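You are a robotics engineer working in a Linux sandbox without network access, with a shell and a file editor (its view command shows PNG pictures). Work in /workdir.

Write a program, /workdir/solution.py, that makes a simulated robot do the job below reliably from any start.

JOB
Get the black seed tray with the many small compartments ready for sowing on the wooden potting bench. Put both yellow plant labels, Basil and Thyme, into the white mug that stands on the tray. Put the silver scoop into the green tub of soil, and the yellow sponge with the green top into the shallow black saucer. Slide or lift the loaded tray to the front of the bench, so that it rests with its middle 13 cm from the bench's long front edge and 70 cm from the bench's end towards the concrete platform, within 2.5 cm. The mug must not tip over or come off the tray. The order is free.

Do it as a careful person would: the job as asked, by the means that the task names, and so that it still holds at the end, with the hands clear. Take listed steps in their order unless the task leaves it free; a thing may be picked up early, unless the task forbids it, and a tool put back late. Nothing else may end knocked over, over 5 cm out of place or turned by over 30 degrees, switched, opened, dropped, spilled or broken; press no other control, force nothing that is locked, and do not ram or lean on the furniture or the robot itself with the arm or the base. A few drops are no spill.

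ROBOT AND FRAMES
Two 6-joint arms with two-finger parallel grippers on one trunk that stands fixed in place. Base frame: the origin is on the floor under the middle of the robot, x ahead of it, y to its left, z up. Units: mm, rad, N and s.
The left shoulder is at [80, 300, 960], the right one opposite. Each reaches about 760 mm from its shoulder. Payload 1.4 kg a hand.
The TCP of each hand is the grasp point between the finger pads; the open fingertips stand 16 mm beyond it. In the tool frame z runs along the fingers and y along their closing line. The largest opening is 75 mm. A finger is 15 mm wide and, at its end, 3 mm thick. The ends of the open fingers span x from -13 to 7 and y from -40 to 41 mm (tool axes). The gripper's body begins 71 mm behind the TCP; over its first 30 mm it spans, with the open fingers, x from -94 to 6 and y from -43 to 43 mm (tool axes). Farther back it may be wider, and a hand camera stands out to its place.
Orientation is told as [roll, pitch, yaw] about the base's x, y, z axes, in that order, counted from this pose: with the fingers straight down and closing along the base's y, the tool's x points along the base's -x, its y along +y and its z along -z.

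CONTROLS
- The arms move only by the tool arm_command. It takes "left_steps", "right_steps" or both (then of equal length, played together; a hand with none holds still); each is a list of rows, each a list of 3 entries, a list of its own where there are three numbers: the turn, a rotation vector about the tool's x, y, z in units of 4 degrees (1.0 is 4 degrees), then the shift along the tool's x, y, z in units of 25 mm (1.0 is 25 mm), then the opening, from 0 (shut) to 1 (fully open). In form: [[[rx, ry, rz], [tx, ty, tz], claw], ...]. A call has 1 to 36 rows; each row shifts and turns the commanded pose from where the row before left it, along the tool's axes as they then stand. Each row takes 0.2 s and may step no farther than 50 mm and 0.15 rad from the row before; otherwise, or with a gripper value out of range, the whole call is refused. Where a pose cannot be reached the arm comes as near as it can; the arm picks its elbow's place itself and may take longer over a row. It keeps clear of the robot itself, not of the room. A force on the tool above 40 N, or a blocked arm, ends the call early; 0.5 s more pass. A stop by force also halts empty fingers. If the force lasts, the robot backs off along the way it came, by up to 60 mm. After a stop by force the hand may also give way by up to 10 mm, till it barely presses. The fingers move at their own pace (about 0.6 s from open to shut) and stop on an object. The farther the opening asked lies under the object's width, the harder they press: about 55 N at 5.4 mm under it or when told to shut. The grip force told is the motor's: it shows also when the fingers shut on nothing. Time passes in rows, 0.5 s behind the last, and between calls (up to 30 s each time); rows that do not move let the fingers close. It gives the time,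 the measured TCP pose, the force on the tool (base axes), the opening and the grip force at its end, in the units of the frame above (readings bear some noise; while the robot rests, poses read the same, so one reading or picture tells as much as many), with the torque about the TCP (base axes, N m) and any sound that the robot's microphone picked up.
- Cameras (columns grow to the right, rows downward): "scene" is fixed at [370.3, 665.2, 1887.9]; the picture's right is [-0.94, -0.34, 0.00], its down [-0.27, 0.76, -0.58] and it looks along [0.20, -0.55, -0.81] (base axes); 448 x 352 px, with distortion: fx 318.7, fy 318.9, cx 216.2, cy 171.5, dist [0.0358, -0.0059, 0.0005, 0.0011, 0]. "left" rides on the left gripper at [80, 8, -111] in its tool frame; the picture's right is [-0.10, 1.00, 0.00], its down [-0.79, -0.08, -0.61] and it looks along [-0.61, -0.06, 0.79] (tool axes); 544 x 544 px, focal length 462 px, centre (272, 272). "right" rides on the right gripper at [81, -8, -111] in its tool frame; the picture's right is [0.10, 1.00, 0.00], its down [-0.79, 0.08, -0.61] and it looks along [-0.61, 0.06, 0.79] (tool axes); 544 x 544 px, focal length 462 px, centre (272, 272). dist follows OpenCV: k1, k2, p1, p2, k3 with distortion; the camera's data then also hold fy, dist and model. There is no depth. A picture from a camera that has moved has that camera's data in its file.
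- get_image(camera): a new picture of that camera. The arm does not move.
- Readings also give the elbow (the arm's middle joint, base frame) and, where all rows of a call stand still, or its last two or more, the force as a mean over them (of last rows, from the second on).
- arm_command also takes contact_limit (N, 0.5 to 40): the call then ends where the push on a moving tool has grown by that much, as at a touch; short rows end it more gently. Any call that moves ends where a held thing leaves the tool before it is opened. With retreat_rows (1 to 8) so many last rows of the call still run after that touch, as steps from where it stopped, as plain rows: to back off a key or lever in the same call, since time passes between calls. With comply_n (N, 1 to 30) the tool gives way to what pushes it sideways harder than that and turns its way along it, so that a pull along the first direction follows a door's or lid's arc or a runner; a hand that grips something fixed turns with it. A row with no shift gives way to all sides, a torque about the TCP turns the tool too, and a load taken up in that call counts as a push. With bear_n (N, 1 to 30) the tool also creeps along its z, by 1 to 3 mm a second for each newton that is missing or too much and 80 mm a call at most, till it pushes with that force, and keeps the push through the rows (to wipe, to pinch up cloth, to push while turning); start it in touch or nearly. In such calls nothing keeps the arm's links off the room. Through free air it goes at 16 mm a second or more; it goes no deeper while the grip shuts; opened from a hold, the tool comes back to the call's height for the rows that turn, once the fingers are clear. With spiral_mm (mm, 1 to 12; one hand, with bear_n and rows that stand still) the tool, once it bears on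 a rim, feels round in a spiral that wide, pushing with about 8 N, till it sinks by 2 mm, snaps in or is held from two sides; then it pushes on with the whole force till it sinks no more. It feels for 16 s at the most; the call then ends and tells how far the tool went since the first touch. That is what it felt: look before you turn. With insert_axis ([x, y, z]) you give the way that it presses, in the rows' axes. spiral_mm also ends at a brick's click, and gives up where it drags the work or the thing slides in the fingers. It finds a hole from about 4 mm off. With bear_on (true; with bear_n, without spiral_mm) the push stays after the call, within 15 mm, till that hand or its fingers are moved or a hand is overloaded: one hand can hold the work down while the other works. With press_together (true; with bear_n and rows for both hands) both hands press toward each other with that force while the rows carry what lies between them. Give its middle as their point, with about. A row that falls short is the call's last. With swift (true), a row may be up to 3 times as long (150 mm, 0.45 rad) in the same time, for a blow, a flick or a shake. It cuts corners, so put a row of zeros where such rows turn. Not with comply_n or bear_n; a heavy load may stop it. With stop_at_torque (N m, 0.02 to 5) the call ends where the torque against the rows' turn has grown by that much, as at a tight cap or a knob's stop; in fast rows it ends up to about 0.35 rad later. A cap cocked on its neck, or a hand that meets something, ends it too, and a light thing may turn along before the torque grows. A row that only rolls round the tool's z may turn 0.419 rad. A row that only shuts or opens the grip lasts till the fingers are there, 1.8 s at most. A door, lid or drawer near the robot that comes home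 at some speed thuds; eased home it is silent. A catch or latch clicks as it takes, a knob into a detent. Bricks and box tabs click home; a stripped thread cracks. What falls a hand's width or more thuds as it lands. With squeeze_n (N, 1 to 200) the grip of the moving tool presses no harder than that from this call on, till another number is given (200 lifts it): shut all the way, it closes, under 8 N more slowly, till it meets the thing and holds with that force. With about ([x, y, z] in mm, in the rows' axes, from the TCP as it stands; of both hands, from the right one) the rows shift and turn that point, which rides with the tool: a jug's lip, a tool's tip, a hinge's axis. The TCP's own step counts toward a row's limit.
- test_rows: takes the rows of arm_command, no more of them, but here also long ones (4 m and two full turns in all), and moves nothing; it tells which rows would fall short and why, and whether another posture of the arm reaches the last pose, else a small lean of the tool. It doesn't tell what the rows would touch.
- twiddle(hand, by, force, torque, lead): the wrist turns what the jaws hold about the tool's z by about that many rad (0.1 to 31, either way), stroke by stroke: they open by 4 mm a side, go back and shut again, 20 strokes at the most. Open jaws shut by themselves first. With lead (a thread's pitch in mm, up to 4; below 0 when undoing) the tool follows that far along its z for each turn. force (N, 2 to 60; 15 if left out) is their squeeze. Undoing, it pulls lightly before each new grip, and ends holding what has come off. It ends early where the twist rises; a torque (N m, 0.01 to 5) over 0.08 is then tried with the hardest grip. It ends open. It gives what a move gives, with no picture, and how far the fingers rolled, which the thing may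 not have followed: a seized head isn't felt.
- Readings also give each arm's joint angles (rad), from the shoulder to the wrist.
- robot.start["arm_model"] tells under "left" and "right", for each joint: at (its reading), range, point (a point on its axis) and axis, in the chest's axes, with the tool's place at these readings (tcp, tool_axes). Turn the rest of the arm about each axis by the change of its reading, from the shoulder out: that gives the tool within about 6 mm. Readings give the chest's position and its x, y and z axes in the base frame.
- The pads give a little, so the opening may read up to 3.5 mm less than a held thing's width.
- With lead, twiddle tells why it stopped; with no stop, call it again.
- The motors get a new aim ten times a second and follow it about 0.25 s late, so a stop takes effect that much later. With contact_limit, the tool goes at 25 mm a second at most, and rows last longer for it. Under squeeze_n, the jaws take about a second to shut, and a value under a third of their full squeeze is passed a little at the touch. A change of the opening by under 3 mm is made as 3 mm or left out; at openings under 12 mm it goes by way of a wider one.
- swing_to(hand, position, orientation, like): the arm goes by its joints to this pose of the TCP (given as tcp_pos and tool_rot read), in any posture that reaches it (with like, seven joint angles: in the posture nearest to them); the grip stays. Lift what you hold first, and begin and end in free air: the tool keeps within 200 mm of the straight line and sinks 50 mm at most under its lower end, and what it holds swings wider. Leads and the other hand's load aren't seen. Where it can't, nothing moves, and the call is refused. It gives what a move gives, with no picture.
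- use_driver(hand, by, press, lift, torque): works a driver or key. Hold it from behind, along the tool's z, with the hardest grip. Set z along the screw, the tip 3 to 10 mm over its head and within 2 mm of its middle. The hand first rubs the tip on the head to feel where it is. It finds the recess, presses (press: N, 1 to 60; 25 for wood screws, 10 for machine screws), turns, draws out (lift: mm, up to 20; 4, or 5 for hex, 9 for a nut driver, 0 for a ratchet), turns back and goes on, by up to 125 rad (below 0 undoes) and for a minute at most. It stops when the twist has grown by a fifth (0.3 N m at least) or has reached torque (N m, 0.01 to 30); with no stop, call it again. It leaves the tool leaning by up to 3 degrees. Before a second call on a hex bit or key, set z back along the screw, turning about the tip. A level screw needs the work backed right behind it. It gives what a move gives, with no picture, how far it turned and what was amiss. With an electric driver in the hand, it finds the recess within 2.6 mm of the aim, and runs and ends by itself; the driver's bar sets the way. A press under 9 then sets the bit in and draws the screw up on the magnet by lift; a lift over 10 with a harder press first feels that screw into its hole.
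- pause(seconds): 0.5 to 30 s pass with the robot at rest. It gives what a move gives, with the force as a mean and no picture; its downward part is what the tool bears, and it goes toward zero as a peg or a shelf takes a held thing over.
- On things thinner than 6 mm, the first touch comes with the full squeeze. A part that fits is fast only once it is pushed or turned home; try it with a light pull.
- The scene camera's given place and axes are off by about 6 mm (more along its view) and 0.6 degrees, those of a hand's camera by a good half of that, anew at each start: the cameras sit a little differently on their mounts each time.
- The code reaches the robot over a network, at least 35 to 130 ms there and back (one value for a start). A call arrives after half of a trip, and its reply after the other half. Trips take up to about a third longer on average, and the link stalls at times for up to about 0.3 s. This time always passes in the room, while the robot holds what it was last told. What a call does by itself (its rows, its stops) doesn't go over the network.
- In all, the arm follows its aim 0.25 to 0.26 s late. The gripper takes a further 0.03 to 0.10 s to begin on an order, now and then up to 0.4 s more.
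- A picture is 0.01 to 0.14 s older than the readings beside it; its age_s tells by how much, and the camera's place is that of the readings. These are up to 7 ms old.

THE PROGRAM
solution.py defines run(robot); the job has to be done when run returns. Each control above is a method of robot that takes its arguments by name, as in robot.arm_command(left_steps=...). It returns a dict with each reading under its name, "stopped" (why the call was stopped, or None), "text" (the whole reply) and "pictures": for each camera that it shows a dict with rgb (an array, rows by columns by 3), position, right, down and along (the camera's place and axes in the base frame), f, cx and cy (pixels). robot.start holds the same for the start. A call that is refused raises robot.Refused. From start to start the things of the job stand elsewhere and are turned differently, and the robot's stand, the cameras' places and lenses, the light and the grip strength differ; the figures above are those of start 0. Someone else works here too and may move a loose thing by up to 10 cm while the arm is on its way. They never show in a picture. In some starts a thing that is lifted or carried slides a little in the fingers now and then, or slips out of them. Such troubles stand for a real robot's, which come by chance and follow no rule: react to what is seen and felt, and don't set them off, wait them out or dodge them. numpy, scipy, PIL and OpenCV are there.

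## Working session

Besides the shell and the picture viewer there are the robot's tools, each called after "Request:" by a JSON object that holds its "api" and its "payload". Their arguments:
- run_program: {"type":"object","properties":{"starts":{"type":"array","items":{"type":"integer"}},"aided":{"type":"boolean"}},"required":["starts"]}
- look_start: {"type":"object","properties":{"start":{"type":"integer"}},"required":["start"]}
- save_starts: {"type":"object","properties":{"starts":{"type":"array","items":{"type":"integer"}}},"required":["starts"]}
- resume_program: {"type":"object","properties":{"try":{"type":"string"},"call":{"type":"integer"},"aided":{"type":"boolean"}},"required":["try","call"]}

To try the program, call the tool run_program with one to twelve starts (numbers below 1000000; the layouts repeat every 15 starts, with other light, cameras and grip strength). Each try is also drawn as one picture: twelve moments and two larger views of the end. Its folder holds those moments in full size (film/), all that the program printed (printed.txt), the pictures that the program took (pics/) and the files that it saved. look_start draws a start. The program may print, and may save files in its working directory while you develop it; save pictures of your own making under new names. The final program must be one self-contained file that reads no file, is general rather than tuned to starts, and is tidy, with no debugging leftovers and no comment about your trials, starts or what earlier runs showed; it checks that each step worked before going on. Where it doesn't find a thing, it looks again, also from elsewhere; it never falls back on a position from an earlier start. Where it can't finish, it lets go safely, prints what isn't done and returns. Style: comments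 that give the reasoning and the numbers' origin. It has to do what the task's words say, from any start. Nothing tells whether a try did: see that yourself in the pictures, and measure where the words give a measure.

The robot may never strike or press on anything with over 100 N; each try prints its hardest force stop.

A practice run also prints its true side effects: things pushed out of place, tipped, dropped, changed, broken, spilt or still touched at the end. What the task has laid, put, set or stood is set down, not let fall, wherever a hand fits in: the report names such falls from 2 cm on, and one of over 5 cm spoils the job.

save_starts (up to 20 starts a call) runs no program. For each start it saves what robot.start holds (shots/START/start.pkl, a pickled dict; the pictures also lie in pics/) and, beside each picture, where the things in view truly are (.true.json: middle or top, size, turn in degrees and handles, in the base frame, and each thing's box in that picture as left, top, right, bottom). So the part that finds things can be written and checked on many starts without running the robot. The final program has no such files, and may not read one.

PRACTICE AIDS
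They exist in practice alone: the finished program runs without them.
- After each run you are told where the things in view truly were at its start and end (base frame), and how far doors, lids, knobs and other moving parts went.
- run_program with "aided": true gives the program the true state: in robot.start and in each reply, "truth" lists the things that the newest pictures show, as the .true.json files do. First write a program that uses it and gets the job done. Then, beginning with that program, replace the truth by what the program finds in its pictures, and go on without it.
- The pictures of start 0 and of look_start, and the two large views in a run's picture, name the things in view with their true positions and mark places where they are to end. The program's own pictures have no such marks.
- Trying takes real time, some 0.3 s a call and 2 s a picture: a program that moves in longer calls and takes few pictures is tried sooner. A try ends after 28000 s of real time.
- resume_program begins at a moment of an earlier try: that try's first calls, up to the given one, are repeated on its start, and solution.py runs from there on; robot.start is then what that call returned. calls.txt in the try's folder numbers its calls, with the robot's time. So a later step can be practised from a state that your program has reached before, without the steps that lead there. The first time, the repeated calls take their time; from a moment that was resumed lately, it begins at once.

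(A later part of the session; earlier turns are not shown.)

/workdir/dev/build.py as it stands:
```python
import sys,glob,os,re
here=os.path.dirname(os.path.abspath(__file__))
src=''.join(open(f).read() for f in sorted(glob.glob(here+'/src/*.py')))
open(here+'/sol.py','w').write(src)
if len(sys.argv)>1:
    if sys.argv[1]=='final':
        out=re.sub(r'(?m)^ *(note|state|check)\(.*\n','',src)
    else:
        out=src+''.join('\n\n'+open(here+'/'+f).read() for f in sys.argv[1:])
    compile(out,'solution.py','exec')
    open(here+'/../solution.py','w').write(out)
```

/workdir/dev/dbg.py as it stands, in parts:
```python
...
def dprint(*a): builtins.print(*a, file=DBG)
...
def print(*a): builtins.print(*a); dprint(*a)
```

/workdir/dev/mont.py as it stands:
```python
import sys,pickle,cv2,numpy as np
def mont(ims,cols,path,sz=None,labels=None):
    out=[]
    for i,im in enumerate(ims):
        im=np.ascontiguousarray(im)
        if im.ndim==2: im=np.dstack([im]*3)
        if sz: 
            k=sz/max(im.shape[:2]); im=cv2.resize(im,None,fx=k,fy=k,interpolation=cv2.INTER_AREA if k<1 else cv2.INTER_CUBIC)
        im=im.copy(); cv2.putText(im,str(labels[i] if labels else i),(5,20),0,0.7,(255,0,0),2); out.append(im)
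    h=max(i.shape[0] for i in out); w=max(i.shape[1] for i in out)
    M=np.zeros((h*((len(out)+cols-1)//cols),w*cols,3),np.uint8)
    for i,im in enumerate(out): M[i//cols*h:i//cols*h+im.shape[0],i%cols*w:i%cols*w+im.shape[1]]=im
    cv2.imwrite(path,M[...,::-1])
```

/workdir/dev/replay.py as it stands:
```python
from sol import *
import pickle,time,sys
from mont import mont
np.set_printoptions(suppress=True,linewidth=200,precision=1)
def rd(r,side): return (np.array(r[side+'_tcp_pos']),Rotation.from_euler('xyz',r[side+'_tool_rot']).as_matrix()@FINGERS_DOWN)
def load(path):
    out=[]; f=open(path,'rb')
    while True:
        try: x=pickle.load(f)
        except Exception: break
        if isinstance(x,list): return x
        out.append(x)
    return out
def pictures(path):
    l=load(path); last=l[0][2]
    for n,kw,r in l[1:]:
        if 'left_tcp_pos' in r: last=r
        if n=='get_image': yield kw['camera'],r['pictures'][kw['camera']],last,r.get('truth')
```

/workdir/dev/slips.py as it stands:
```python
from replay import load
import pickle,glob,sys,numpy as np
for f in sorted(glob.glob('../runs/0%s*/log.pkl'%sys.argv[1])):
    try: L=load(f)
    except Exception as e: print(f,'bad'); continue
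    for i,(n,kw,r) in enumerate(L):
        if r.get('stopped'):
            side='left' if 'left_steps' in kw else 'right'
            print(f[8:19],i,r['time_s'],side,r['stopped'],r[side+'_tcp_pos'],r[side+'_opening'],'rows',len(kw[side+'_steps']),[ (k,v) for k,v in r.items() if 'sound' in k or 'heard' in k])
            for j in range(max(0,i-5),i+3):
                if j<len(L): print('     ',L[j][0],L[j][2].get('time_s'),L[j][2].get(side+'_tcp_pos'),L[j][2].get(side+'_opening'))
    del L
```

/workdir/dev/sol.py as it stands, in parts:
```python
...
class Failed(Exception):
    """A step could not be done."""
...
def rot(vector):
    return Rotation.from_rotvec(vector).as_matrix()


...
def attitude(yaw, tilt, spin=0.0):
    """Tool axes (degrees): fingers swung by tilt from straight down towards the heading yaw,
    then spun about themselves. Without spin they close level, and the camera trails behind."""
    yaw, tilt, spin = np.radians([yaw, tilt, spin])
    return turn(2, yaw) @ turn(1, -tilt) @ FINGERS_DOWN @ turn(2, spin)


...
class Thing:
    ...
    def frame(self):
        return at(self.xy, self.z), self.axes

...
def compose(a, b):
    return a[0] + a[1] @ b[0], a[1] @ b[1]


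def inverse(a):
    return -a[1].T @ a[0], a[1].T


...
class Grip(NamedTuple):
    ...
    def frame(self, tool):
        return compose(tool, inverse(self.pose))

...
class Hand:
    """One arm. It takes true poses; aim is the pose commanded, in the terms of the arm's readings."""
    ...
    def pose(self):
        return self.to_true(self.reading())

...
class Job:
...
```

View /workdir/runs/018_start50/film.png

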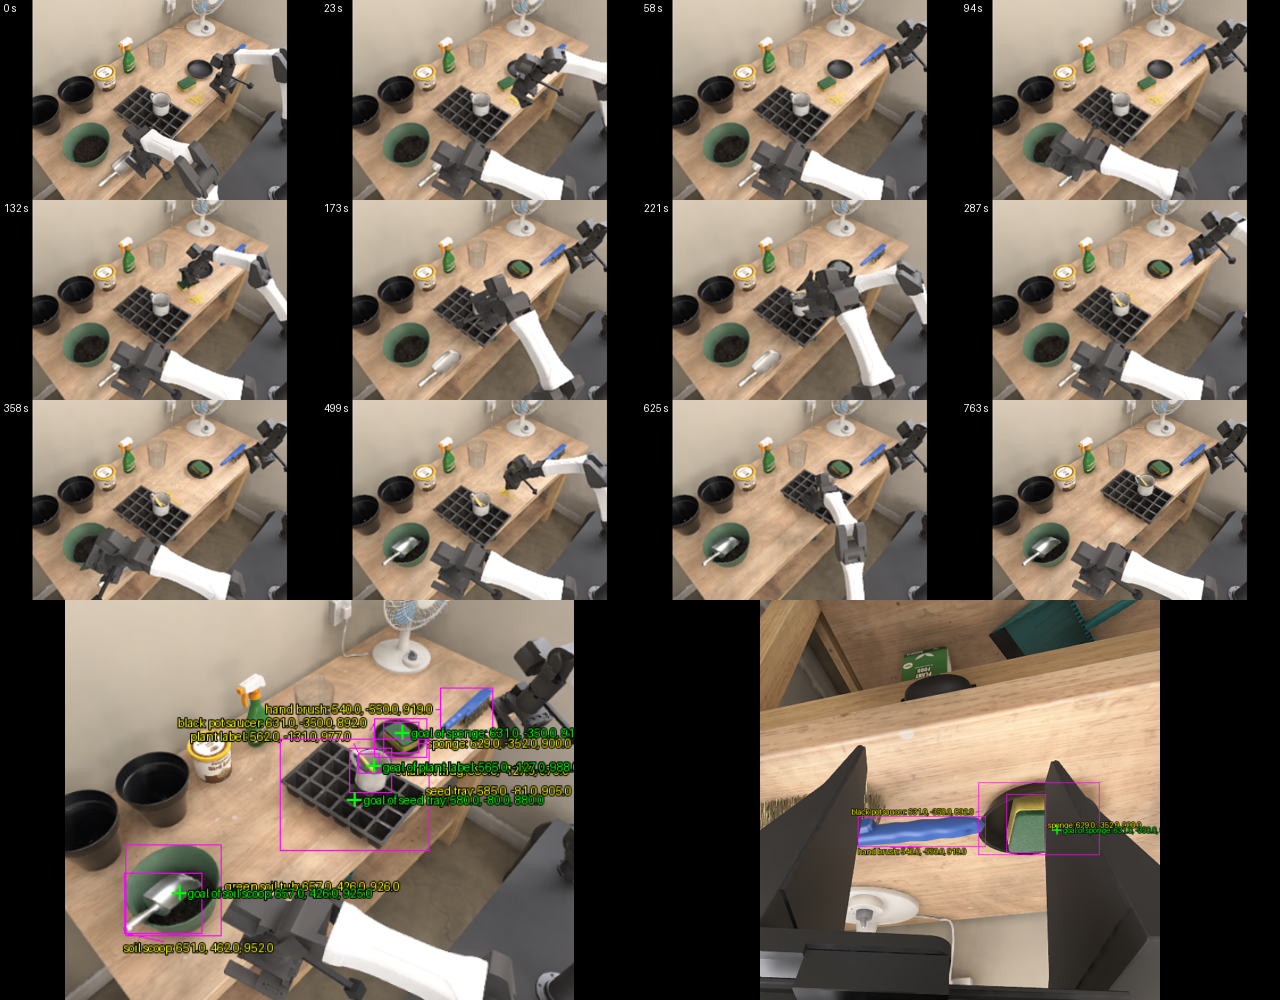

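```bash
cd /workdir/dev; python3 slips.py 18_start50; python3 slips.py 16; cat > t25.py <<'E'
from replay import *
import sys
L=load(sys.argv[1])
for i,(n,kw,r) in enumerate(L):
    if r.get('stopped'):
        print(r['text'][:900]); t=r.get('truth'); t=t['things'] if isinstance(t,dict) else t
        print([ (x['centre'],x.get('tilt'),x.get('foot_top_z')) for x in (t or []) if 'label' in x['name']])
        p,R=rd(L[i-1][2],'right')
        for k,row in enumerate(kw['right_steps']):
            p=p+R@np.array(row[1])*25; R=R@rot(np.radians(np.array(row[0])*4)); print(k+1,p.round(),R[:,2].round(2),R[:,1].round(2))
E
python3 t25.py ../runs/018_start50/log.pkl
```

```text
018_start50 127 261.2 right stopped in row 23 (right hand): the held thing left the tool; the commanded pose is now the measured one [546.8, 19.8, 1104.9] 20.8 rows 34 []
      get_image None None None
      arm_command 251.4 [487.2, -157.2, 898.0] 35.1
      arm_command 254.2 [483.0, -157.6, 942.2] 35.1
      arm_command 255.2 [483.1, -157.6, 942.3] 35.1
      get_image None None None
      arm_command 261.2 [546.8, 19.8, 1104.9] 20.8
      arm_command 262.2 [547.2, 19.3, 1104.5] 0.0
      arm_command 264.1 [547.0, 19.6, 1104.4] 20.0
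016_start35 137 265.8 right stopped in row 7 (right hand): the held thing left the tool; the commanded pose is now the measured one [548.0, 68.6, 1091.6] 15.4 rows 8 []
      arm_command 260.3 [545.4, 63.0, 1136.5] 35.4
      arm_command 261.3 [545.3, 63.0, 1136.6] 35.4
      get_image None None None
      get_image None None None
      arm_command 263.2 [545.6, 65.3, 1133.6] 35.4
      arm_command 265.8 [548.0, 68.6, 1091.6] 15.4
      arm_command 266.7 [548.2, 68.3, 1091.5] 0.0
      arm_command 268.5 [548.6, 67.8, 1091.4] 20.0
016_start36 99 194.3 right stopped in row 9 (right hand): the held thing left the tool; the commanded pose is now the measured one [509.9, -305.7, 935.6] 0.0 rows 9 []
      arm_command 185.5 [511.8, -304.8, 895.8] 27.2
      arm_command 186.6 [511.7, -304.6, 895.7] 27.2
      arm_command 187.8 [512.4, -304.6, 897.2] 27.2
      get_image None None None
      arm_command 191.6 [511.6, -305.1, 895.9] 10.5
      arm_command 194.3 [509.9, -305.7, 935.6] 0.0
      arm_command 195.3 [509.8, -305.6, 935.7] 0.0
      arm_command 197.0 [509.9, -305.7, 935.6] 20.1
016_start41 134 268.8 right stopped in row 8 (right hand): the held thing left the tool; the commanded pose is now the measured one [565.7, 48.0, 1075.6] 19.1 rows 8 []
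      arm_command 263.2 [563.0, 45.9, 1124.1] 35.4
      arm_command 264.2 [563.0, 46.0, 1124.0] 35.4
      get_image None None None
      get_image None None None
      arm_command 266.4 [564.1, 47.0, 1120.7] 35.4
      arm_command 268.8 [565.7, 48.0, 1075.6] 19.1
      arm_command 269.8 [565.8, 47.3, 1075.6] 0.0
      arm_command 271.6 [565.6, 47.9, 1075.9] 20.0
time_s: 261.2
left_tcp_pos: [460.8, 172.8, 1191.1]
left_tool_rot: [0.665, 0.129, -2.164]
left_contact_force: [0.2, 0.7, 1.7]
left_wrist_torque: [-0.03, 0.01, 0.03]
left_opening: 74.9
left_grip_force: 0.2
left_joint angles: [0.403, 0.147, 0.0, 1.019, 1.3, 1.553, -1.799]
left_elbow: [113.9, 277.1, 1220.9]
right_tcp_pos: [546.8, 19.8, 1104.9]
right_tool_rot: [1.124, -0.332, -1.086]
right_contact_force: [-1.0, -0.7, -1.2]
right_wrist_torque: [0.02, -0.02, 0.01]
right_opening: 20.8
right_grip_force: 0.0
right_joint angles: [0.572, 0.356, 0.0, 1.41, 0.236, 1.791, 1.306]
right_elbow: [154.0, -238.8, 1206.9]
right joints allow a turn about the tool's z of: [0.698, -3.316]
chest position: [-0.1, 0.1, 960.0]
chest axes: [[1.0, 0.0, 0.0], [0.0, 1.0, 0.0], [0.0, 0.0, 1.0]]
stopped in row 23 (right hand): the held thing left the tool; the commanded pose is now the measured one
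[([567.0, 53.0, 976.0], 52, [934.0, 1019.0]), ([596.0, -65.0, 881.0], 0, [880.0, 882.0])]Traceback (most recent call last):
  File "/workdir/dev/t25.py", line 8, in <module>
    p,R=rd(L[i-1][2],'right')
        ~~^^^^^^^^^^^^^^^^^^^
  File "/workdir/dev/replay.py", line 5, in rd
    def rd(r,side): return (np.array(r[side+'_tcp_pos']),Rotation.from_euler('xyz',r[side+'_tool_rot']).as_matrix()@FINGERS_DOWN)
                                     ~^^^^^^^^^^^^^^^^^
KeyError: 'right_tcp_pos'
```

```bash
cd /workdir/dev; cat > t25.py <<'E'
from replay import *
import sys
L=load(sys.argv[1])
for i,(n,kw,r) in enumerate(L):
    if r.get('stopped'):
        j=i-1
        while 'right_tcp_pos' not in L[j][2]: j-=1
        p,R=rd(L[j][2],'right')
        g=(np.array([35,15.8,16.3]),attitude(-90,10))
        for k,row in enumerate(kw['right_steps']):
            p=p+R@np.array(row[1])*25; R=R@rot(np.radians(np.array(row[0])*4)); f=compose((p,R),inverse(g))
            print(k+1,p.round(),'z',R[:,2].round(2),'y',R[:,1].round(2),'tip',(f[0]-52.5*f[1][:,0]).round(),'normal',f[1][:,2].round(2))
E
python3 t25.py ../runs/018_start50/log.pkl; python3 - <<'E'
import sys; sys.path.insert(0,'/workdir/dev')
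from replay import *
L=load('/workdir/runs/018_start50/log.pkl')
k=[i for i in range(127) if L[i][0]=='get_image'][-4:]
mont([list(L[i][2]['pictures'].values())[0]['rgb'] for i in k],4,'/workdir/dev/a.png',400,labels=k)
E
grep -h -A4 "plan right label" ../runs/01[68]*/debug.txt | grep -c plan; grep -h "plan right label" ../runs/01[0-68]*/debug.txt | awk '{print $NF}' | sort | uniq -c
```

```text
1 [ 480. -159.  956.] z [ 0.2 -0.  -1. ] y [-0.1  1.  -0. ] tip [ 506. -244.  944.] normal [-0.1  0.   1. ]
2 [ 477. -160.  970.] z [ 0.3  0.  -1. ] y [-0.1  1.  -0. ] tip [ 503. -245.  958.] normal [-0.1  0.   1. ]
3 [ 473. -161.  984.] z [ 0.3  0.  -1. ] y [-0.1  1.  -0. ] tip [ 500. -247.  971.] normal [-0.1  0.   1. ]
4 [ 480. -152.  985.] z [ 0.3  0.  -0.9] y [-0.1  1.   0. ] tip [ 503. -238.  972.] normal [-0.2 -0.   1. ]
5 [ 486. -142.  987.] z [ 0.4  0.  -0.9] y [-0.  1.  0.] tip [ 506. -229.  972.] normal [-0.2 -0.   1. ]
6 [ 492. -133.  990.] z [ 0.4  0.1 -0.9] y [0.  1.  0.1] tip [ 509. -220.  973.] normal [-0.2 -0.1  1. ]
7 [ 498. -123.  993.] z [ 0.5  0.1 -0.9] y [0.1 1.  0.1] tip [ 513. -210.  973.] normal [-0.3 -0.1  0.9]
8 [ 504. -113.  997.] z [ 0.5  0.1 -0.9] y [0.1 1.  0.1] tip [ 516. -200.  974.] normal [-0.3 -0.1  0.9]
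9 [ 509. -103. 1001.] z [ 0.5  0.1 -0.8] y [0.1 1.  0.2] tip [ 519. -189.  976.] normal [-0.4 -0.1  0.9]
10 [ 515.  -93. 1006.] z [ 0.6  0.1 -0.8] y [0.2 1.  0.2] tip [ 522. -179.  977.] normal [-0.4 -0.1  0.9]
11 [ 519.  -83. 1012.] z [ 0.6  0.1 -0.8] y [0.2 0.9 0.3] tip [ 524. -168.  979.] normal [-0.5 -0.2  0.9]
12 [ 524.  -74. 1018.] z [ 0.6  0.1 -0.8] y [0.2 0.9 0.3] tip [ 527. -156.  981.] normal [-0.5 -0.2  0.8]
13 [ 528.  -64. 1024.] z [ 0.7  0.1 -0.7] y [0.2 0.9 0.4] tip [ 530. -145.  984.] normal [-0.5 -0.2  0.8]
14 [ 532.  -54. 1032.] z [ 0.7  0.2 -0.7] y [0.2 0.9 0.4] tip [ 532. -133.  987.] normal [-0.6 -0.2  0.8]
15 [ 535.  -45. 1039.] z [ 0.7  0.2 -0.7] y [0.2 0.8 0.5] tip [ 535. -120.  990.] normal [-0.6 -0.3  0.8]
16 [ 538.  -35. 1048.] z [ 0.7  0.2 -0.6] y [0.3 0.8 0.6] tip [ 537. -108.  994.] normal [-0.6 -0.3  0.7]
17 [ 540.  -26. 1057.] z [ 0.8  0.2 -0.6] y [0.3 0.8 0.6] tip [539. -96. 999.] normal [-0.7 -0.3  0.7]
18 [ 542.  -17. 1066.] z [ 0.8  0.2 -0.6] y [0.3 0.7 0.7] tip [ 541.  -83. 1004.] normal [-0.7 -0.3  0.6]
19 [ 543.   -9. 1076.] z [ 0.8  0.2 -0.5] y [0.3 0.7 0.7] tip [ 542.  -70. 1010.] normal [-0.7 -0.4  0.6]
20 [ 544.   -0. 1086.] z [ 0.8  0.3 -0.5] y [0.3 0.6 0.8] tip [ 543.  -57. 1016.] normal [-0.7 -0.4  0.6]
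21 [ 544.    8. 1097.] z [ 0.8  0.3 -0.5] y [0.2 0.5 0.8] tip [ 544.  -45. 1023.] normal [-0.8 -0.4  0.5]
22 [ 543.   15. 1108.] z [ 0.9  0.3 -0.4] y [0.2 0.5 0.8] tip [ 544.  -32. 1031.] normal [-0.8 -0.4  0.5]
23 [ 542.   22. 1120.] z [ 0.9  0.3 -0.4] y [0.2 0.4 0.9] tip [ 544.  -19. 1039.] normal [-0.8 -0.5  0.4]
24 [ 540.   29. 1131.] z [ 0.9  0.3 -0.3] y [0.2 0.3 0.9] tip [ 544.   -7. 1048.] normal [-0.8 -0.5  0.4]
25 [ 538.   35. 1143.] z [ 0.9  0.3 -0.3] y [0.2 0.3 0.9] tip [ 543.    5. 1058.] normal [-0.8 -0.5  0.3]
26 [ 535.   40. 1156.] z [ 0.9  0.3 -0.2] y [0.2 0.2 1. ] tip [ 541.   17. 1069.] normal [-0.8 -0.5  0.3]
27 [ 532.   45. 1168.] z [ 0.9  0.4 -0.2] y [0.2 0.1 1. ] tip [ 539.   29. 1080.] normal [-0.8 -0.5  0.2]
28 [ 529.   47. 1174.] z [ 0.9  0.4 -0.2] y [0.1 0.1 1. ] tip [ 538.   34. 1085.] normal [-0.8 -0.5  0.2]
29 [ 527.   50. 1181.] z [ 0.9  0.4 -0.2] y [0.1 0.1 1. ] tip [ 537.   40. 1091.] normal [-0.8 -0.5  0.1]
30 [ 534.   54. 1165.] z [ 0.9  0.4 -0.2] y [0.2 0.1 1. ] tip [ 541.   43. 1075.] normal [-0.8 -0.5  0.2]
31 [ 539.   59. 1149.] z [ 0.9  0.4 -0.2] y [0.2 0.1 1. ] tip [ 546.   47. 1060.] normal [-0.8 -0.5  0.2]
32 [ 545.   63. 1133.] z [ 0.9  0.4 -0.2] y [0.2 0.1 1. ] tip [ 550.   50. 1043.] normal [-0.8 -0.5  0.2]
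33 [ 545.   63. 1133.] z [ 0.9  0.4 -0.2] y [0.2 0.1 1. ] tip [ 550.   50. 1043.] normal [-0.8 -0.5  0.2]
34 [ 545.   63. 1133.] z [ 0.9  0.4 -0.2] y [0.2 0.1 1. ] tip [ 550.   50. 1043.] normal [-0.8 -0.5  0.2]
26
     15 -0.]
     28 -90.]
      4 180.]
      2 90.]
```

View /workdir/dev/a.png

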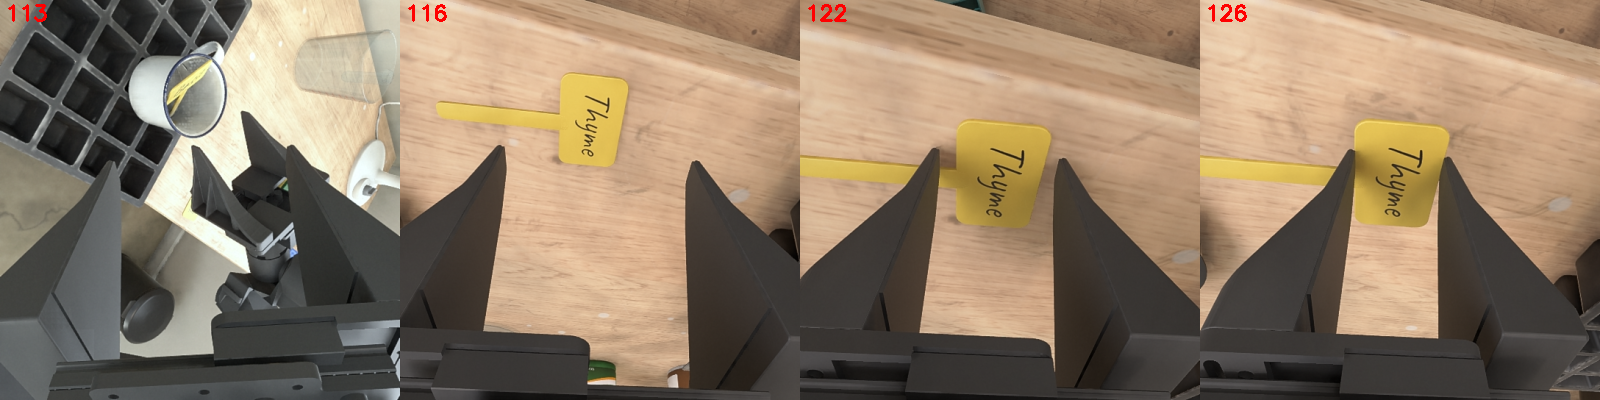

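```bash
cd /workdir/dev; cat > t26.py <<'E'
from replay import *
import sys
for f in sys.argv[1:]:
  L=load(f)
  for i,(n,kw,r) in enumerate(L):
    if r.get('stopped'):
        ims=[]
        for j in range(i-5,i+1):
            t=L[j][2].get('truth'); t=t['things'] if isinstance(t,dict) else t
            print(j,L[j][0],L[j][2].get('right_tcp_pos'),[(x['name'][:5],x['centre'],x.get('yaw'),x.get('tilt'),x.get('foot_top_z')) for x in (t or []) if 'label' in x['name'] or 'mug' in x['name']])
        k=[j for j in range(i) if L[j][0]=='get_image'][-2:]
        IM=globals().setdefault('IM',[]); IM+=[list(L[j][2]['pictures'].values())[0]['rgb'] for j in k]
mont(IM,4,'a.png',440)
E
python3 t26.py ../runs/016_start35/log.pkl ../runs/016_start41/log.pkl
```

```text
132 arm_command [545.4, 63.0, 1136.5] [('plant', [567.0, 53.0, 976.0], -18.0, 52, [934.0, 1018.0]), ('ename', [584.0, 56.0, 970.0], 0.0, 0, [930.0, 1010.0]), ('plant', [563.0, 51.0, 1083.0], -54.0, 75, [1032.0, 1134.0])]
133 arm_command [545.3, 63.0, 1136.6] [('plant', [567.0, 53.0, 976.0], -18.0, 52, [934.0, 1018.0]), ('ename', [584.0, 56.0, 970.0], 0.0, 0, [930.0, 1010.0]), ('plant', [563.0, 51.0, 1083.0], -54.0, 75, [1032.0, 1134.0])]
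134 get_image None [('plant', [567.0, 53.0, 976.0], -18.0, 52, [934.0, 1018.0]), ('ename', [584.0, 56.0, 970.0], 0.0, 0, [930.0, 1010.0]), ('plant', [563.0, 51.0, 1083.0], -54.0, 75, [1032.0, 1134.0])]
135 get_image None [('plant', [567.0, 53.0, 976.0], -18.0, 52, [934.0, 1018.0]), ('ename', [584.0, 56.0, 970.0], 0.0, 0, [930.0, 1010.0]), ('plant', [563.0, 51.0, 1083.0], -54.0, 75, [1032.0, 1134.0])]
136 arm_command [545.6, 65.3, 1133.6] [('plant', [567.0, 53.0, 976.0], -18.0, 52, [934.0, 1018.0]), ('ename', [584.0, 56.0, 970.0], 0.0, 0, [930.0, 1010.0]), ('plant', [563.0, 54.0, 1080.0], -54.0, 75, [1029.0, 1131.0])]
137 arm_command [548.0, 68.6, 1091.6] [('plant', [568.0, 52.0, 976.0], -19.0, 52, [934.0, 1019.0]), ('ename', [584.0, 56.0, 970.0], 0.0, 0, [930.0, 1010.0]), ('plant', [562.0, 53.0, 981.0], -44.0, 62, [929.0, 1032.0])]
129 arm_command [563.0, 45.9, 1124.1] [('plant', [580.0, 39.0, 976.0], -12.0, 52, [934.0, 1018.0]), ('ename', [595.0, 43.0, 970.0], 0.0, 0, [930.0, 1010.0]), ('plant', [575.0, 39.0, 1086.0], -52.0, 75, [1035.0, 1137.0])]
130 arm_command [563.0, 46.0, 1124.0] [('plant', [580.0, 39.0, 976.0], -12.0, 52, [934.0, 1018.0]), ('ename', [595.0, 43.0, 970.0], 0.0, 0, [930.0, 1010.0]), ('plant', [575.0, 39.0, 1086.0], -52.0, 75, [1034.0, 1137.0])]
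131 get_image None [('plant', [580.0, 39.0, 976.0], -12.0, 52, [934.0, 1018.0]), ('ename', [595.0, 43.0, 970.0], 0.0, 0, [930.0, 1010.0]), ('plant', [575.0, 39.0, 1086.0], -52.0, 75, [1034.0, 1137.0])]
132 get_image None [('plant', [580.0, 39.0, 976.0], -12.0, 52, [934.0, 1018.0]), ('ename', [595.0, 43.0, 970.0], 0.0, 0, [930.0, 1010.0]), ('plant', [575.0, 39.0, 1086.0], -52.0, 75, [1034.0, 1137.0])]
133 arm_command [564.1, 47.0, 1120.7] [('plant', [580.0, 39.0, 976.0], -12.0, 52, [934.0, 1018.0]), ('ename', [595.0, 43.0, 970.0], 0.0, 0, [930.0, 1010.0]), ('plant', [576.0, 40.0, 1082.0], -52.0, 75, [1031.0, 1133.0])]
134 arm_command [565.7, 48.0, 1075.6] [('plant', [580.0, 39.0, 976.0], -12.0, 52, [934.0, 1018.0]), ('ename', [595.0, 43.0, 970.0], 0.0, 0, [930.0, 1010.0]), ('plant', [574.0, 38.0, 980.0], -39.0, 61, [929.0, 1032.0])]
```

View /workdir/dev/a.png

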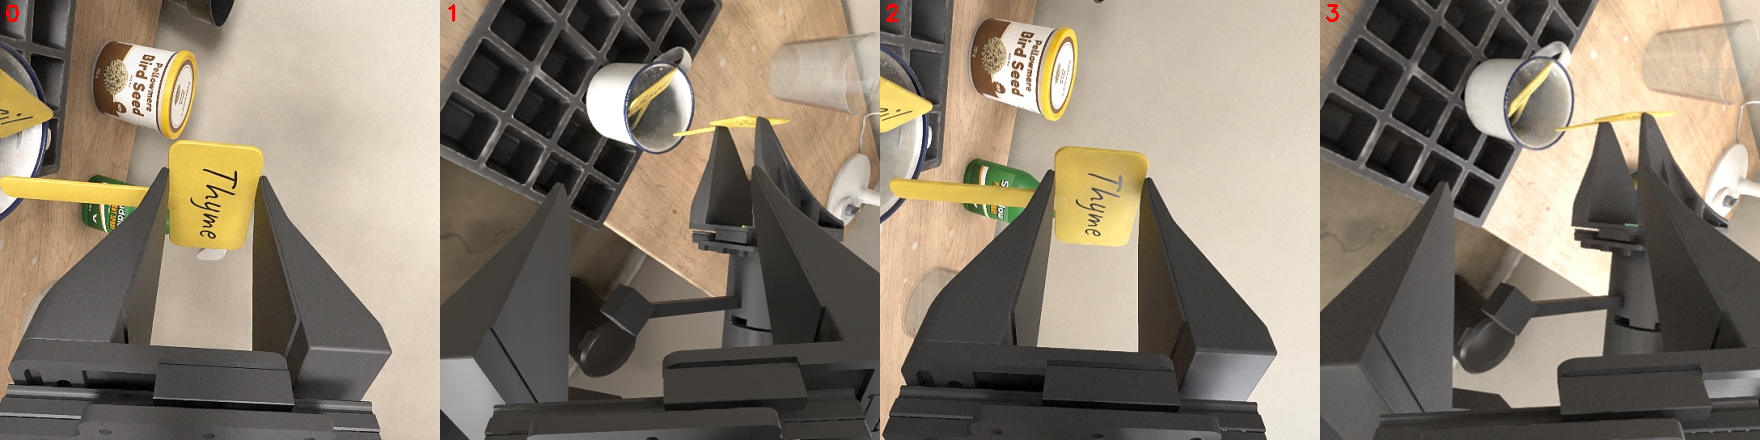

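```bash
cd /workdir/dev; cat > drop.py <<'E'
# practice only: let things fall on purpose along the carry
import random
RNG = random.Random()
DROPS = {Label: 1, Sponge: 1, Scoop: 1}
SHARE = (0.15, 0.9)
_go, _follow, _init = Job.go, Hand.follow, Job.__init__
def _init2(self, robot):
    _init(self, robot); RNG.seed(int(np.asarray(robot.start['pictures']['scene']['rgb']).sum()))
def _go2(self, hand, pose, near=None, step=32):
    hand.drop = bool(hand.held and near and DROPS.get(hand.held.kind, 0) > 0)
    try: return _go(self, hand, pose, near, step)
    finally: hand.drop = False
def _follow2(self, path, rest=0, **o):
    if not getattr(self, 'drop', False): return _follow(self, path, rest, **o)
    self.drop = False; DROPS[self.held.kind] -= 1
    share = RNG.uniform(*SHARE); k = max(1, int(len(path) * share))
    _follow(self, path[:k]); p, R = self.held.frame(self.pose()); dprint('DROP', self.held.kind.name, round(share, 2), p, R[2])
    self.claw = min(1, (self.held.width + 14) / 75); _follow(self, path[k:k + 1], 3); self.claw = 0; _follow(self, [], 8)
    raise Failed('dropped on purpose')
Job.go, Hand.follow, Job.__init__ = _go2, _follow2, _init2
E
python3 build.py dbg.py drop.py
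```

```text
(no output)
```

Request:
{"api": "run_program", "payload": {"starts": [45,46,47,53,54,55], "aided": true}}

```text
start 45: the program ran to its end; ended at 1301 s after 576 calls; force stops 0; side effects: scoop was dropped, not set down; soil scoop was let fall 11 cm into its place; sponge was let fall 5 cm into its place; picture: runs/019_start45/film.png
truly, at the start (base frame, mm): plant label middle [510.0, -170.0, 883.0], turned 0.0 degrees; enamel mug middle [601.0, 26.0, 970.0], turned 0.0 degrees; plant label middle [495.0, -239.0, 881.0], turned 7.0 degrees; soil scoop middle [495.0, 390.0, 901.0], turned 90.0 degrees; green soil tub middle [683.0, 428.0, 926.0], turned -93.0 degrees; sponge middle [623.0, -177.0, 896.0]; black pot saucer middle [658.0, -400.0, 892.0], turned -89.0 degrees; seed tray middle [606.0, 71.0, 905.0], turned 6.0 degrees; potting bench top top [760.0, -130.0, 880.0], turned -90.0 degrees; hand brush middle [540.0, -550.0, 919.0], turned -88.0 degrees; left potting bench drawer middle [680.0, 193.0, 741.0], slid to 0.0 (shut 0.0, open 385.0); right potting bench drawer middle [680.0, -452.0, 741.0], slid to -0.0 (shut 0.0, open 385.0)
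truly, at the end (base frame, mm): plant label middle [562.0, -126.0, 977.0], turned -136.0 degrees; enamel mug middle [577.0, -131.0, 970.0], turned -1.0 degrees; plant label middle [557.0, -127.0, 979.0], turned -121.0 degrees; soil scoop middle [646.0, 457.0, 954.0], turned 122.0 degrees; green soil tub middle [683.0, 428.0, 926.0], turned -93.0 degrees; sponge middle [663.0, -364.0, 912.0]; black pot saucer middle [658.0, -399.0, 892.0], turned -89.0 degrees; seed tray middle [582.0, -82.0, 905.0], turned 6.0 degrees; hand brush middle [540.0, -550.0, 919.0], turned -88.0 degrees
truly, parts that move: left potting bench drawer slides from 0 (shut) to 385 (open) mm: 0 at the start, 0 to 0 on the way, 0 at the end; right potting bench drawer slides from 0 (shut) to 385 (open) mm: -0 at the start, -0 to -0 on the way, -0 at the end; desk fan speed dial turns from 0 (shut) to 120 (open) degrees: 0 at the start, 0 to 0 on the way, 0 at the end; desk fan vanes turns from 0 (shut) to 180 (open) degrees: 0 at the start, 0 to 0 on the way, 0 at the end; small spray bottle trigger turns from 0 (shut) to 20 (open) degrees: -0 at the start, -0 to -0 on the way, -0 at the end
Looking again, as dropped on purpose.
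Looking again, as dropped on purpose.
Looking again, as dropped on purpose.
Looking again, as the sponge is not where it was.
Looking again, as the sponge is not where it was.
Looking again, as the sponge is not where it was.
Not done: the sponge is not in the saucer.

start 46: the program ran to its end; ended at 1986 s after 819 calls; force stops 0; side effects: scoop was dropped, not set down; soil scoop was let fall 13 cm into its place; picture: runs/019_start46/film.png
truly, at the start (base frame, mm): plant label middle [560.0, -170.0, 881.0], turned 0.0 degrees; enamel mug middle [627.0, 48.0, 970.0], turned 0.0 degrees; plant label middle [546.0, -234.0, 882.0], turned -19.0 degrees; soil scoop middle [529.0, 387.0, 901.0], turned 89.0 degrees; green soil tub middle [700.0, 410.0, 926.0], turned 0.0 degrees; sponge middle [666.0, -98.0, 896.0]; black pot saucer middle [713.0, -425.0, 892.0], turned -82.0 degrees; seed tray middle [632.0, 93.0, 905.0], turned 6.0 degrees; potting bench top top [810.0, -130.0, 880.0], turned -90.0 degrees; hand brush middle [590.0, -550.0, 919.0], turned -88.0 degrees; left potting bench drawer middle [730.0, 193.0, 741.0], slid to 0.0 (shut 0.0, open 385.0); right potting bench drawer middle [730.0, -452.0, 741.0], slid to -0.0 (shut 0.0, open 385.0)
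truly, at the end (base frame, mm): plant label middle [611.0, -122.0, 981.0], turned -94.0 degrees; enamel mug middle [632.0, -124.0, 970.0], turned 2.0 degrees; plant label middle [614.0, -127.0, 976.0], turned -62.0 degrees; soil scoop middle [709.0, 455.0, 954.0], turned 58.0 degrees; green soil tub middle [700.0, 410.0, 926.0], turned 0.0 degrees; sponge middle [711.0, -320.0, 907.0]; black pot saucer middle [714.0, -433.0, 892.0], turned -83.0 degrees; seed tray middle [635.0, -79.0, 905.0], turned 8.0 degrees; potting bench top top [810.0, -130.0, 880.0], turned -90.0 degrees; hand brush middle [590.0, -550.0, 919.0], turned -88.0 degrees
truly, parts that move: left potting bench drawer slides from 0 (shut) to 385 (open) mm: 0 at the start, 0 to 0 on the way, 0 at the end; right potting bench drawer slides from 0 (shut) to 385 (open) mm: -0 at the start, -0 to -0 on the way, -0 at the end; small spray bottle trigger turns from 0 (shut) to 20 (open) degrees: -0 at the start, -0 to -0 on the way, -0 at the end; desk fan speed dial turns from 0 (shut) to 120 (open) degrees: 0 at the start, 0 to 0 on the way, 0 at the end; desk fan vanes turns from 0 (shut) to 180 (open) degrees: 0 at the start, 0 to 0 on the way, 0 at the end
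Looking again, as dropped on purpose.
Looking again, as dropped on purpose.
Looking again, as dropped on purpose.
Looking again, as the sponge could not be gripped.
Looking again, as the sponge could not be gripped.
Looking again, as the sponge could not be gripped.
Looking again, as the label is out of reach.
Looking again, as the label was not found.
Not done: the sponge is not in the saucer; the labels are not both known to be in the mug.

start 47: the program ran to its end; ended at 2220 s after 948 calls; force stops 0; side effects: scoop was dropped, not set down; soil scoop was let fall 9 cm into its place; sponge was let fall 5 cm into its place; picture: runs/019_start47/film.png
truly, at the start (base frame, mm): plant label middle [509.0, -170.0, 883.0], turned -2.0 degrees; enamel mug middle [645.0, 35.0, 970.0], turned 0.0 degrees; plant label middle [520.0, -230.0, 881.0], turned 0.0 degrees; soil scoop middle [487.0, 408.0, 901.0], turned 93.0 degrees; green soil tub middle [680.0, 420.0, 926.0], turned -177.0 degrees; sponge middle [672.0, -164.0, 896.0]; black pot saucer middle [630.0, -350.0, 892.0], turned 0.0 degrees; seed tray middle [650.0, 80.0, 905.0], turned 6.0 degrees; potting bench top top [760.0, -130.0, 880.0], turned -90.0 degrees; hand brush middle [540.0, -550.0, 919.0], turned -88.0 degrees; right potting bench drawer middle [680.0, -452.0, 741.0], slid to -0.0 (shut 0.0, open 385.0); left potting bench drawer middle [680.0, 193.0, 741.0], slid to 0.0 (shut 0.0, open 385.0)
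truly, at the end (base frame, mm): plant label middle [605.0, -228.0, 881.0], turned 8.0 degrees; enamel mug middle [582.0, -121.0, 970.0], turned 3.0 degrees; plant label middle [563.0, -122.0, 976.0], turned -113.0 degrees; soil scoop middle [647.0, 442.0, 984.0], turned 76.0 degrees; green soil tub middle [680.0, 420.0, 926.0], turned -177.0 degrees; sponge middle [647.0, -318.0, 911.0]; black pot saucer middle [630.0, -350.0, 892.0], turned 0.0 degrees; seed tray middle [584.0, -77.0, 905.0], turned 9.0 degrees; hand brush middle [540.0, -550.0, 919.0], turned -88.0 degrees
truly, parts that move: right potting bench drawer slides from 0 (shut) to 385 (open) mm: -0 at the start, -0 to -0 on the way, -0 at the end; left potting bench drawer slides from 0 (shut) to 385 (open) mm: 0 at the start, 0 to 0 on the way, 0 at the end; desk fan vanes turns from 0 (shut) to 180 (open) degrees: 0 at the start, 0 to 0 on the way, 0 at the end; desk fan speed dial turns from 0 (shut) to 120 (open) degrees: 0 at the start, 0 to 0 on the way, 0 at the end; small spray bottle trigger turns from 0 (shut) to 20 (open) degrees: -0 at the start, -0 to -0 on the way, -0 at the end
Looking again, as dropped on purpose.
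Looking again, as dropped on purpose.
Looking again, as dropped on purpose.
Looking again, as the sponge could not be gripped.
Looking again, as no grip takes the label into the mug.
Looking again, as the sponge could not be gripped.
Looking again, as no grip takes the label into the mug.
Looking again, as the sponge could not be gripped.
Looking again, as no grip takes the label into the mug.
Not done: the sponge is not in the saucer; the labels are not both known to be in the mug.

start 53: the program ran to its end; ended at 1549 s after 684 calls; force stops 0; side effects: sponge was dropped, not set down; sponge was let fall 6 cm into its place; picture: runs/019_start53/film.png
truly, at the start (base frame, mm): plant label middle [509.0, -170.0, 883.0], turned -2.0 degrees; enamel mug middle [645.0, 35.0, 970.0], turned 0.0 degrees; plant label middle [520.0, -230.0, 881.0], turned 0.0 degrees; soil scoop middle [495.0, 390.0, 901.0], turned 90.0 degrees; green soil tub middle [650.0, 410.0, 926.0], turned 0.0 degrees; sponge middle [650.0, -200.0, 896.0]; black pot saucer middle [630.0, -350.0, 892.0], turned 0.0 degrees; seed tray middle [650.0, 80.0, 905.0], turned 6.0 degrees; potting bench top top [760.0, -130.0, 880.0], turned -90.0 degrees; hand brush middle [540.0, -550.0, 919.0], turned -88.0 degrees; left potting bench drawer middle [680.0, 193.0, 741.0], slid to 0.0 (shut 0.0, open 385.0); right potting bench drawer middle [680.0, -452.0, 741.0], slid to -0.0 (shut 0.0, open 385.0)
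truly, at the end (base frame, mm): plant label middle [585.0, -113.0, 1011.0], turned -66.0 degrees; enamel mug middle [587.0, -123.0, 970.0], turned 4.0 degrees; plant label middle [561.0, -123.0, 1012.0], turned -70.0 degrees; soil scoop middle [646.0, 436.0, 950.0], turned 101.0 degrees; green soil tub middle [658.0, 408.0, 926.0], turned 1.0 degrees; sponge middle [636.0, -314.0, 912.0]; black pot saucer middle [630.0, -349.0, 892.0], turned 0.0 degrees; seed tray middle [588.0, -74.0, 905.0], turned 10.0 degrees; hand brush middle [540.0, -550.0, 919.0], turned -88.0 degrees
truly, parts that move: left potting bench drawer slides from 0 (shut) to 385 (open) mm: 0 at the start, 0 to 0 on the way, 0 at the end; right potting bench drawer slides from 0 (shut) to 385 (open) mm: -0 at the start, -0 to -0 on the way, -0 at the end; desk fan vanes turns from 0 (shut) to 180 (open) degrees: 0 at the start, 0 to 0 on the way, 0 at the end; small spray bottle trigger turns from 0 (shut) to 20 (open) degrees: -0 at the start, -0 to -0 on the way, -0 at the end; desk fan speed dial turns from 0 (shut) to 120 (open) degrees: 0 at the start, 0 to 0 on the way, 0 at the end
Looking again, as dropped on purpose.
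Looking again, as dropped on purpose.
Looking again, as dropped on purpose.
Looking again, as the sponge is not where it was.
Looking again, as the right arm was stopped: stopped in row 7 (right hand): the held thing left the tool; the commanded pose is now the measured one.
Looking again, as the sponge is not where it was.
Looking again, as the sponge is not where it was.
Not done: the sponge is not in the saucer.

start 54: the program ran to its end; ended at 1162 s after 539 calls; force stops 0; side effects: none; picture: runs/019_start54/film.png
truly, at the start (base frame, mm): plant label middle [562.0, -170.0, 883.0], turned 3.0 degrees; enamel mug middle [630.0, 54.0, 970.0], turned 0.0 degrees; plant label middle [545.0, -223.0, 881.0], turned -16.0 degrees; soil scoop middle [545.0, 390.0, 901.0], turned 90.0 degrees; green soil tub middle [710.0, 370.0, 926.0], turned 1.0 degrees; sponge middle [706.0, -110.0, 896.0]; black pot saucer middle [680.0, -350.0, 892.0], turned 0.0 degrees; seed tray middle [635.0, 99.0, 905.0], turned 6.0 degrees; potting bench top top [810.0, -130.0, 880.0], turned -90.0 degrees; hand brush middle [590.0, -550.0, 919.0], turned -88.0 degrees; left potting bench drawer middle [730.0, 193.0, 741.0], slid to 0.0 (shut 0.0, open 385.0); right potting bench drawer middle [730.0, -452.0, 741.0], slid to -0.0 (shut 0.0, open 385.0)
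truly, at the end (base frame, mm): enamel mug middle [631.0, -131.0, 970.0], turned 7.0 degrees; plant label middle [612.0, -131.0, 977.0], turned -111.0 degrees; soil scoop middle [717.0, 398.0, 952.0], turned 105.0 degrees; green soil tub middle [729.0, 367.0, 926.0], turned 2.0 degrees; sponge middle [678.0, -354.0, 900.0]; black pot saucer middle [682.0, -354.0, 892.0], turned 0.0 degrees; seed tray middle [630.0, -83.0, 905.0], turned 12.0 degrees; hand brush middle [590.0, -550.0, 919.0], turned -88.0 degrees
truly, parts that move: left potting bench drawer slides from 0 (shut) to 385 (open) mm: 0 at the start, 0 to 0 on the way, 0 at the end; right potting bench drawer slides from 0 (shut) to 385 (open) mm: -0 at the start, -0 to -0 on the way, -0 at the end; small spray bottle trigger turns from 0 (shut) to 20 (open) degrees: -0 at the start, -0 to -0 on the way, -0 at the end; desk fan speed dial turns from 0 (shut) to 120 (open) degrees: 0 at the start, 0 to 0 on the way, 0 at the end
Looking again, as dropped on purpose.
Looking again, as dropped on purpose.
Looking again, as dropped on purpose.
The job is done.

start 55: the program ran to its end; ended at 1231 s after 547 calls; force stops 0; side effects: sponge was let fall 4 cm into its place; picture: runs/019_start55/film.png
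truly, at the start (base frame, mm): plant label middle [509.0, -120.0, 883.0], turned -2.0 degrees; enamel mug middle [645.0, 85.0, 970.0], turned 0.0 degrees; plant label middle [520.0, -180.0, 881.0], turned 0.0 degrees; soil scoop middle [495.0, 440.0, 901.0], turned 90.0 degrees; green soil tub middle [650.0, 460.0, 926.0], turned 0.0 degrees; sponge middle [650.0, -150.0, 896.0]; black pot saucer middle [630.0, -300.0, 892.0], turned 0.0 degrees; seed tray middle [650.0, 130.0, 905.0], turned 6.0 degrees; potting bench top top [760.0, -80.0, 880.0], turned -90.0 degrees; hand brush middle [540.0, -500.0, 919.0], turned -88.0 degrees; left potting bench drawer middle [680.0, 243.0, 741.0], slid to 0.0 (shut 0.0, open 385.0); right potting bench drawer middle [680.0, -402.0, 741.0], slid to -0.0 (shut 0.0, open 385.0)
truly, at the end (base frame, mm): plant label middle [483.0, 27.0, 931.0], turned -106.0 degrees; enamel mug middle [584.0, -73.0, 970.0], turned 1.0 degrees; plant label middle [565.0, -73.0, 976.0], turned -74.0 degrees; soil scoop middle [642.0, 489.0, 951.0], turned 102.0 degrees; green soil tub middle [651.0, 459.0, 926.0], turned 1.0 degrees; sponge middle [632.0, -281.0, 903.0]; black pot saucer middle [630.0, -300.0, 892.0], turned 0.0 degrees; seed tray middle [587.0, -25.0, 905.0], turned 7.0 degrees; hand brush middle [540.0, -500.0, 919.0], turned -88.0 degrees
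truly, parts that move: left potting bench drawer slides from 0 (shut) to 385 (open) mm: 0 at the start, 0 to 0 on the way, 0 at the end; right potting bench drawer slides from 0 (shut) to 385 (open) mm: -0 at the start, -0 to -0 on the way, -0 at the end; desk fan speed dial turns from 0 (shut) to 120 (open) degrees: 0 at the start, 0 to 0 on the way, 0 at the end; desk fan vanes turns from 0 (shut) to 180 (open) degrees: 0 at the start, 0 to 0 on the way, 0 at the end; small spray bottle trigger turns from 0 (shut) to 20 (open) degrees: -0 at the start, -0 to -0 on the way, -0 at the end
Looking again, as dropped on purpose.
Looking again, as dropped on purpose.
Looking again, as dropped on purpose.
Looking again, as the label was not found.
Looking again, as the label was not found.
Looking again, as the label was not found.
Not done: the labels are not both known to be in the mug.
```

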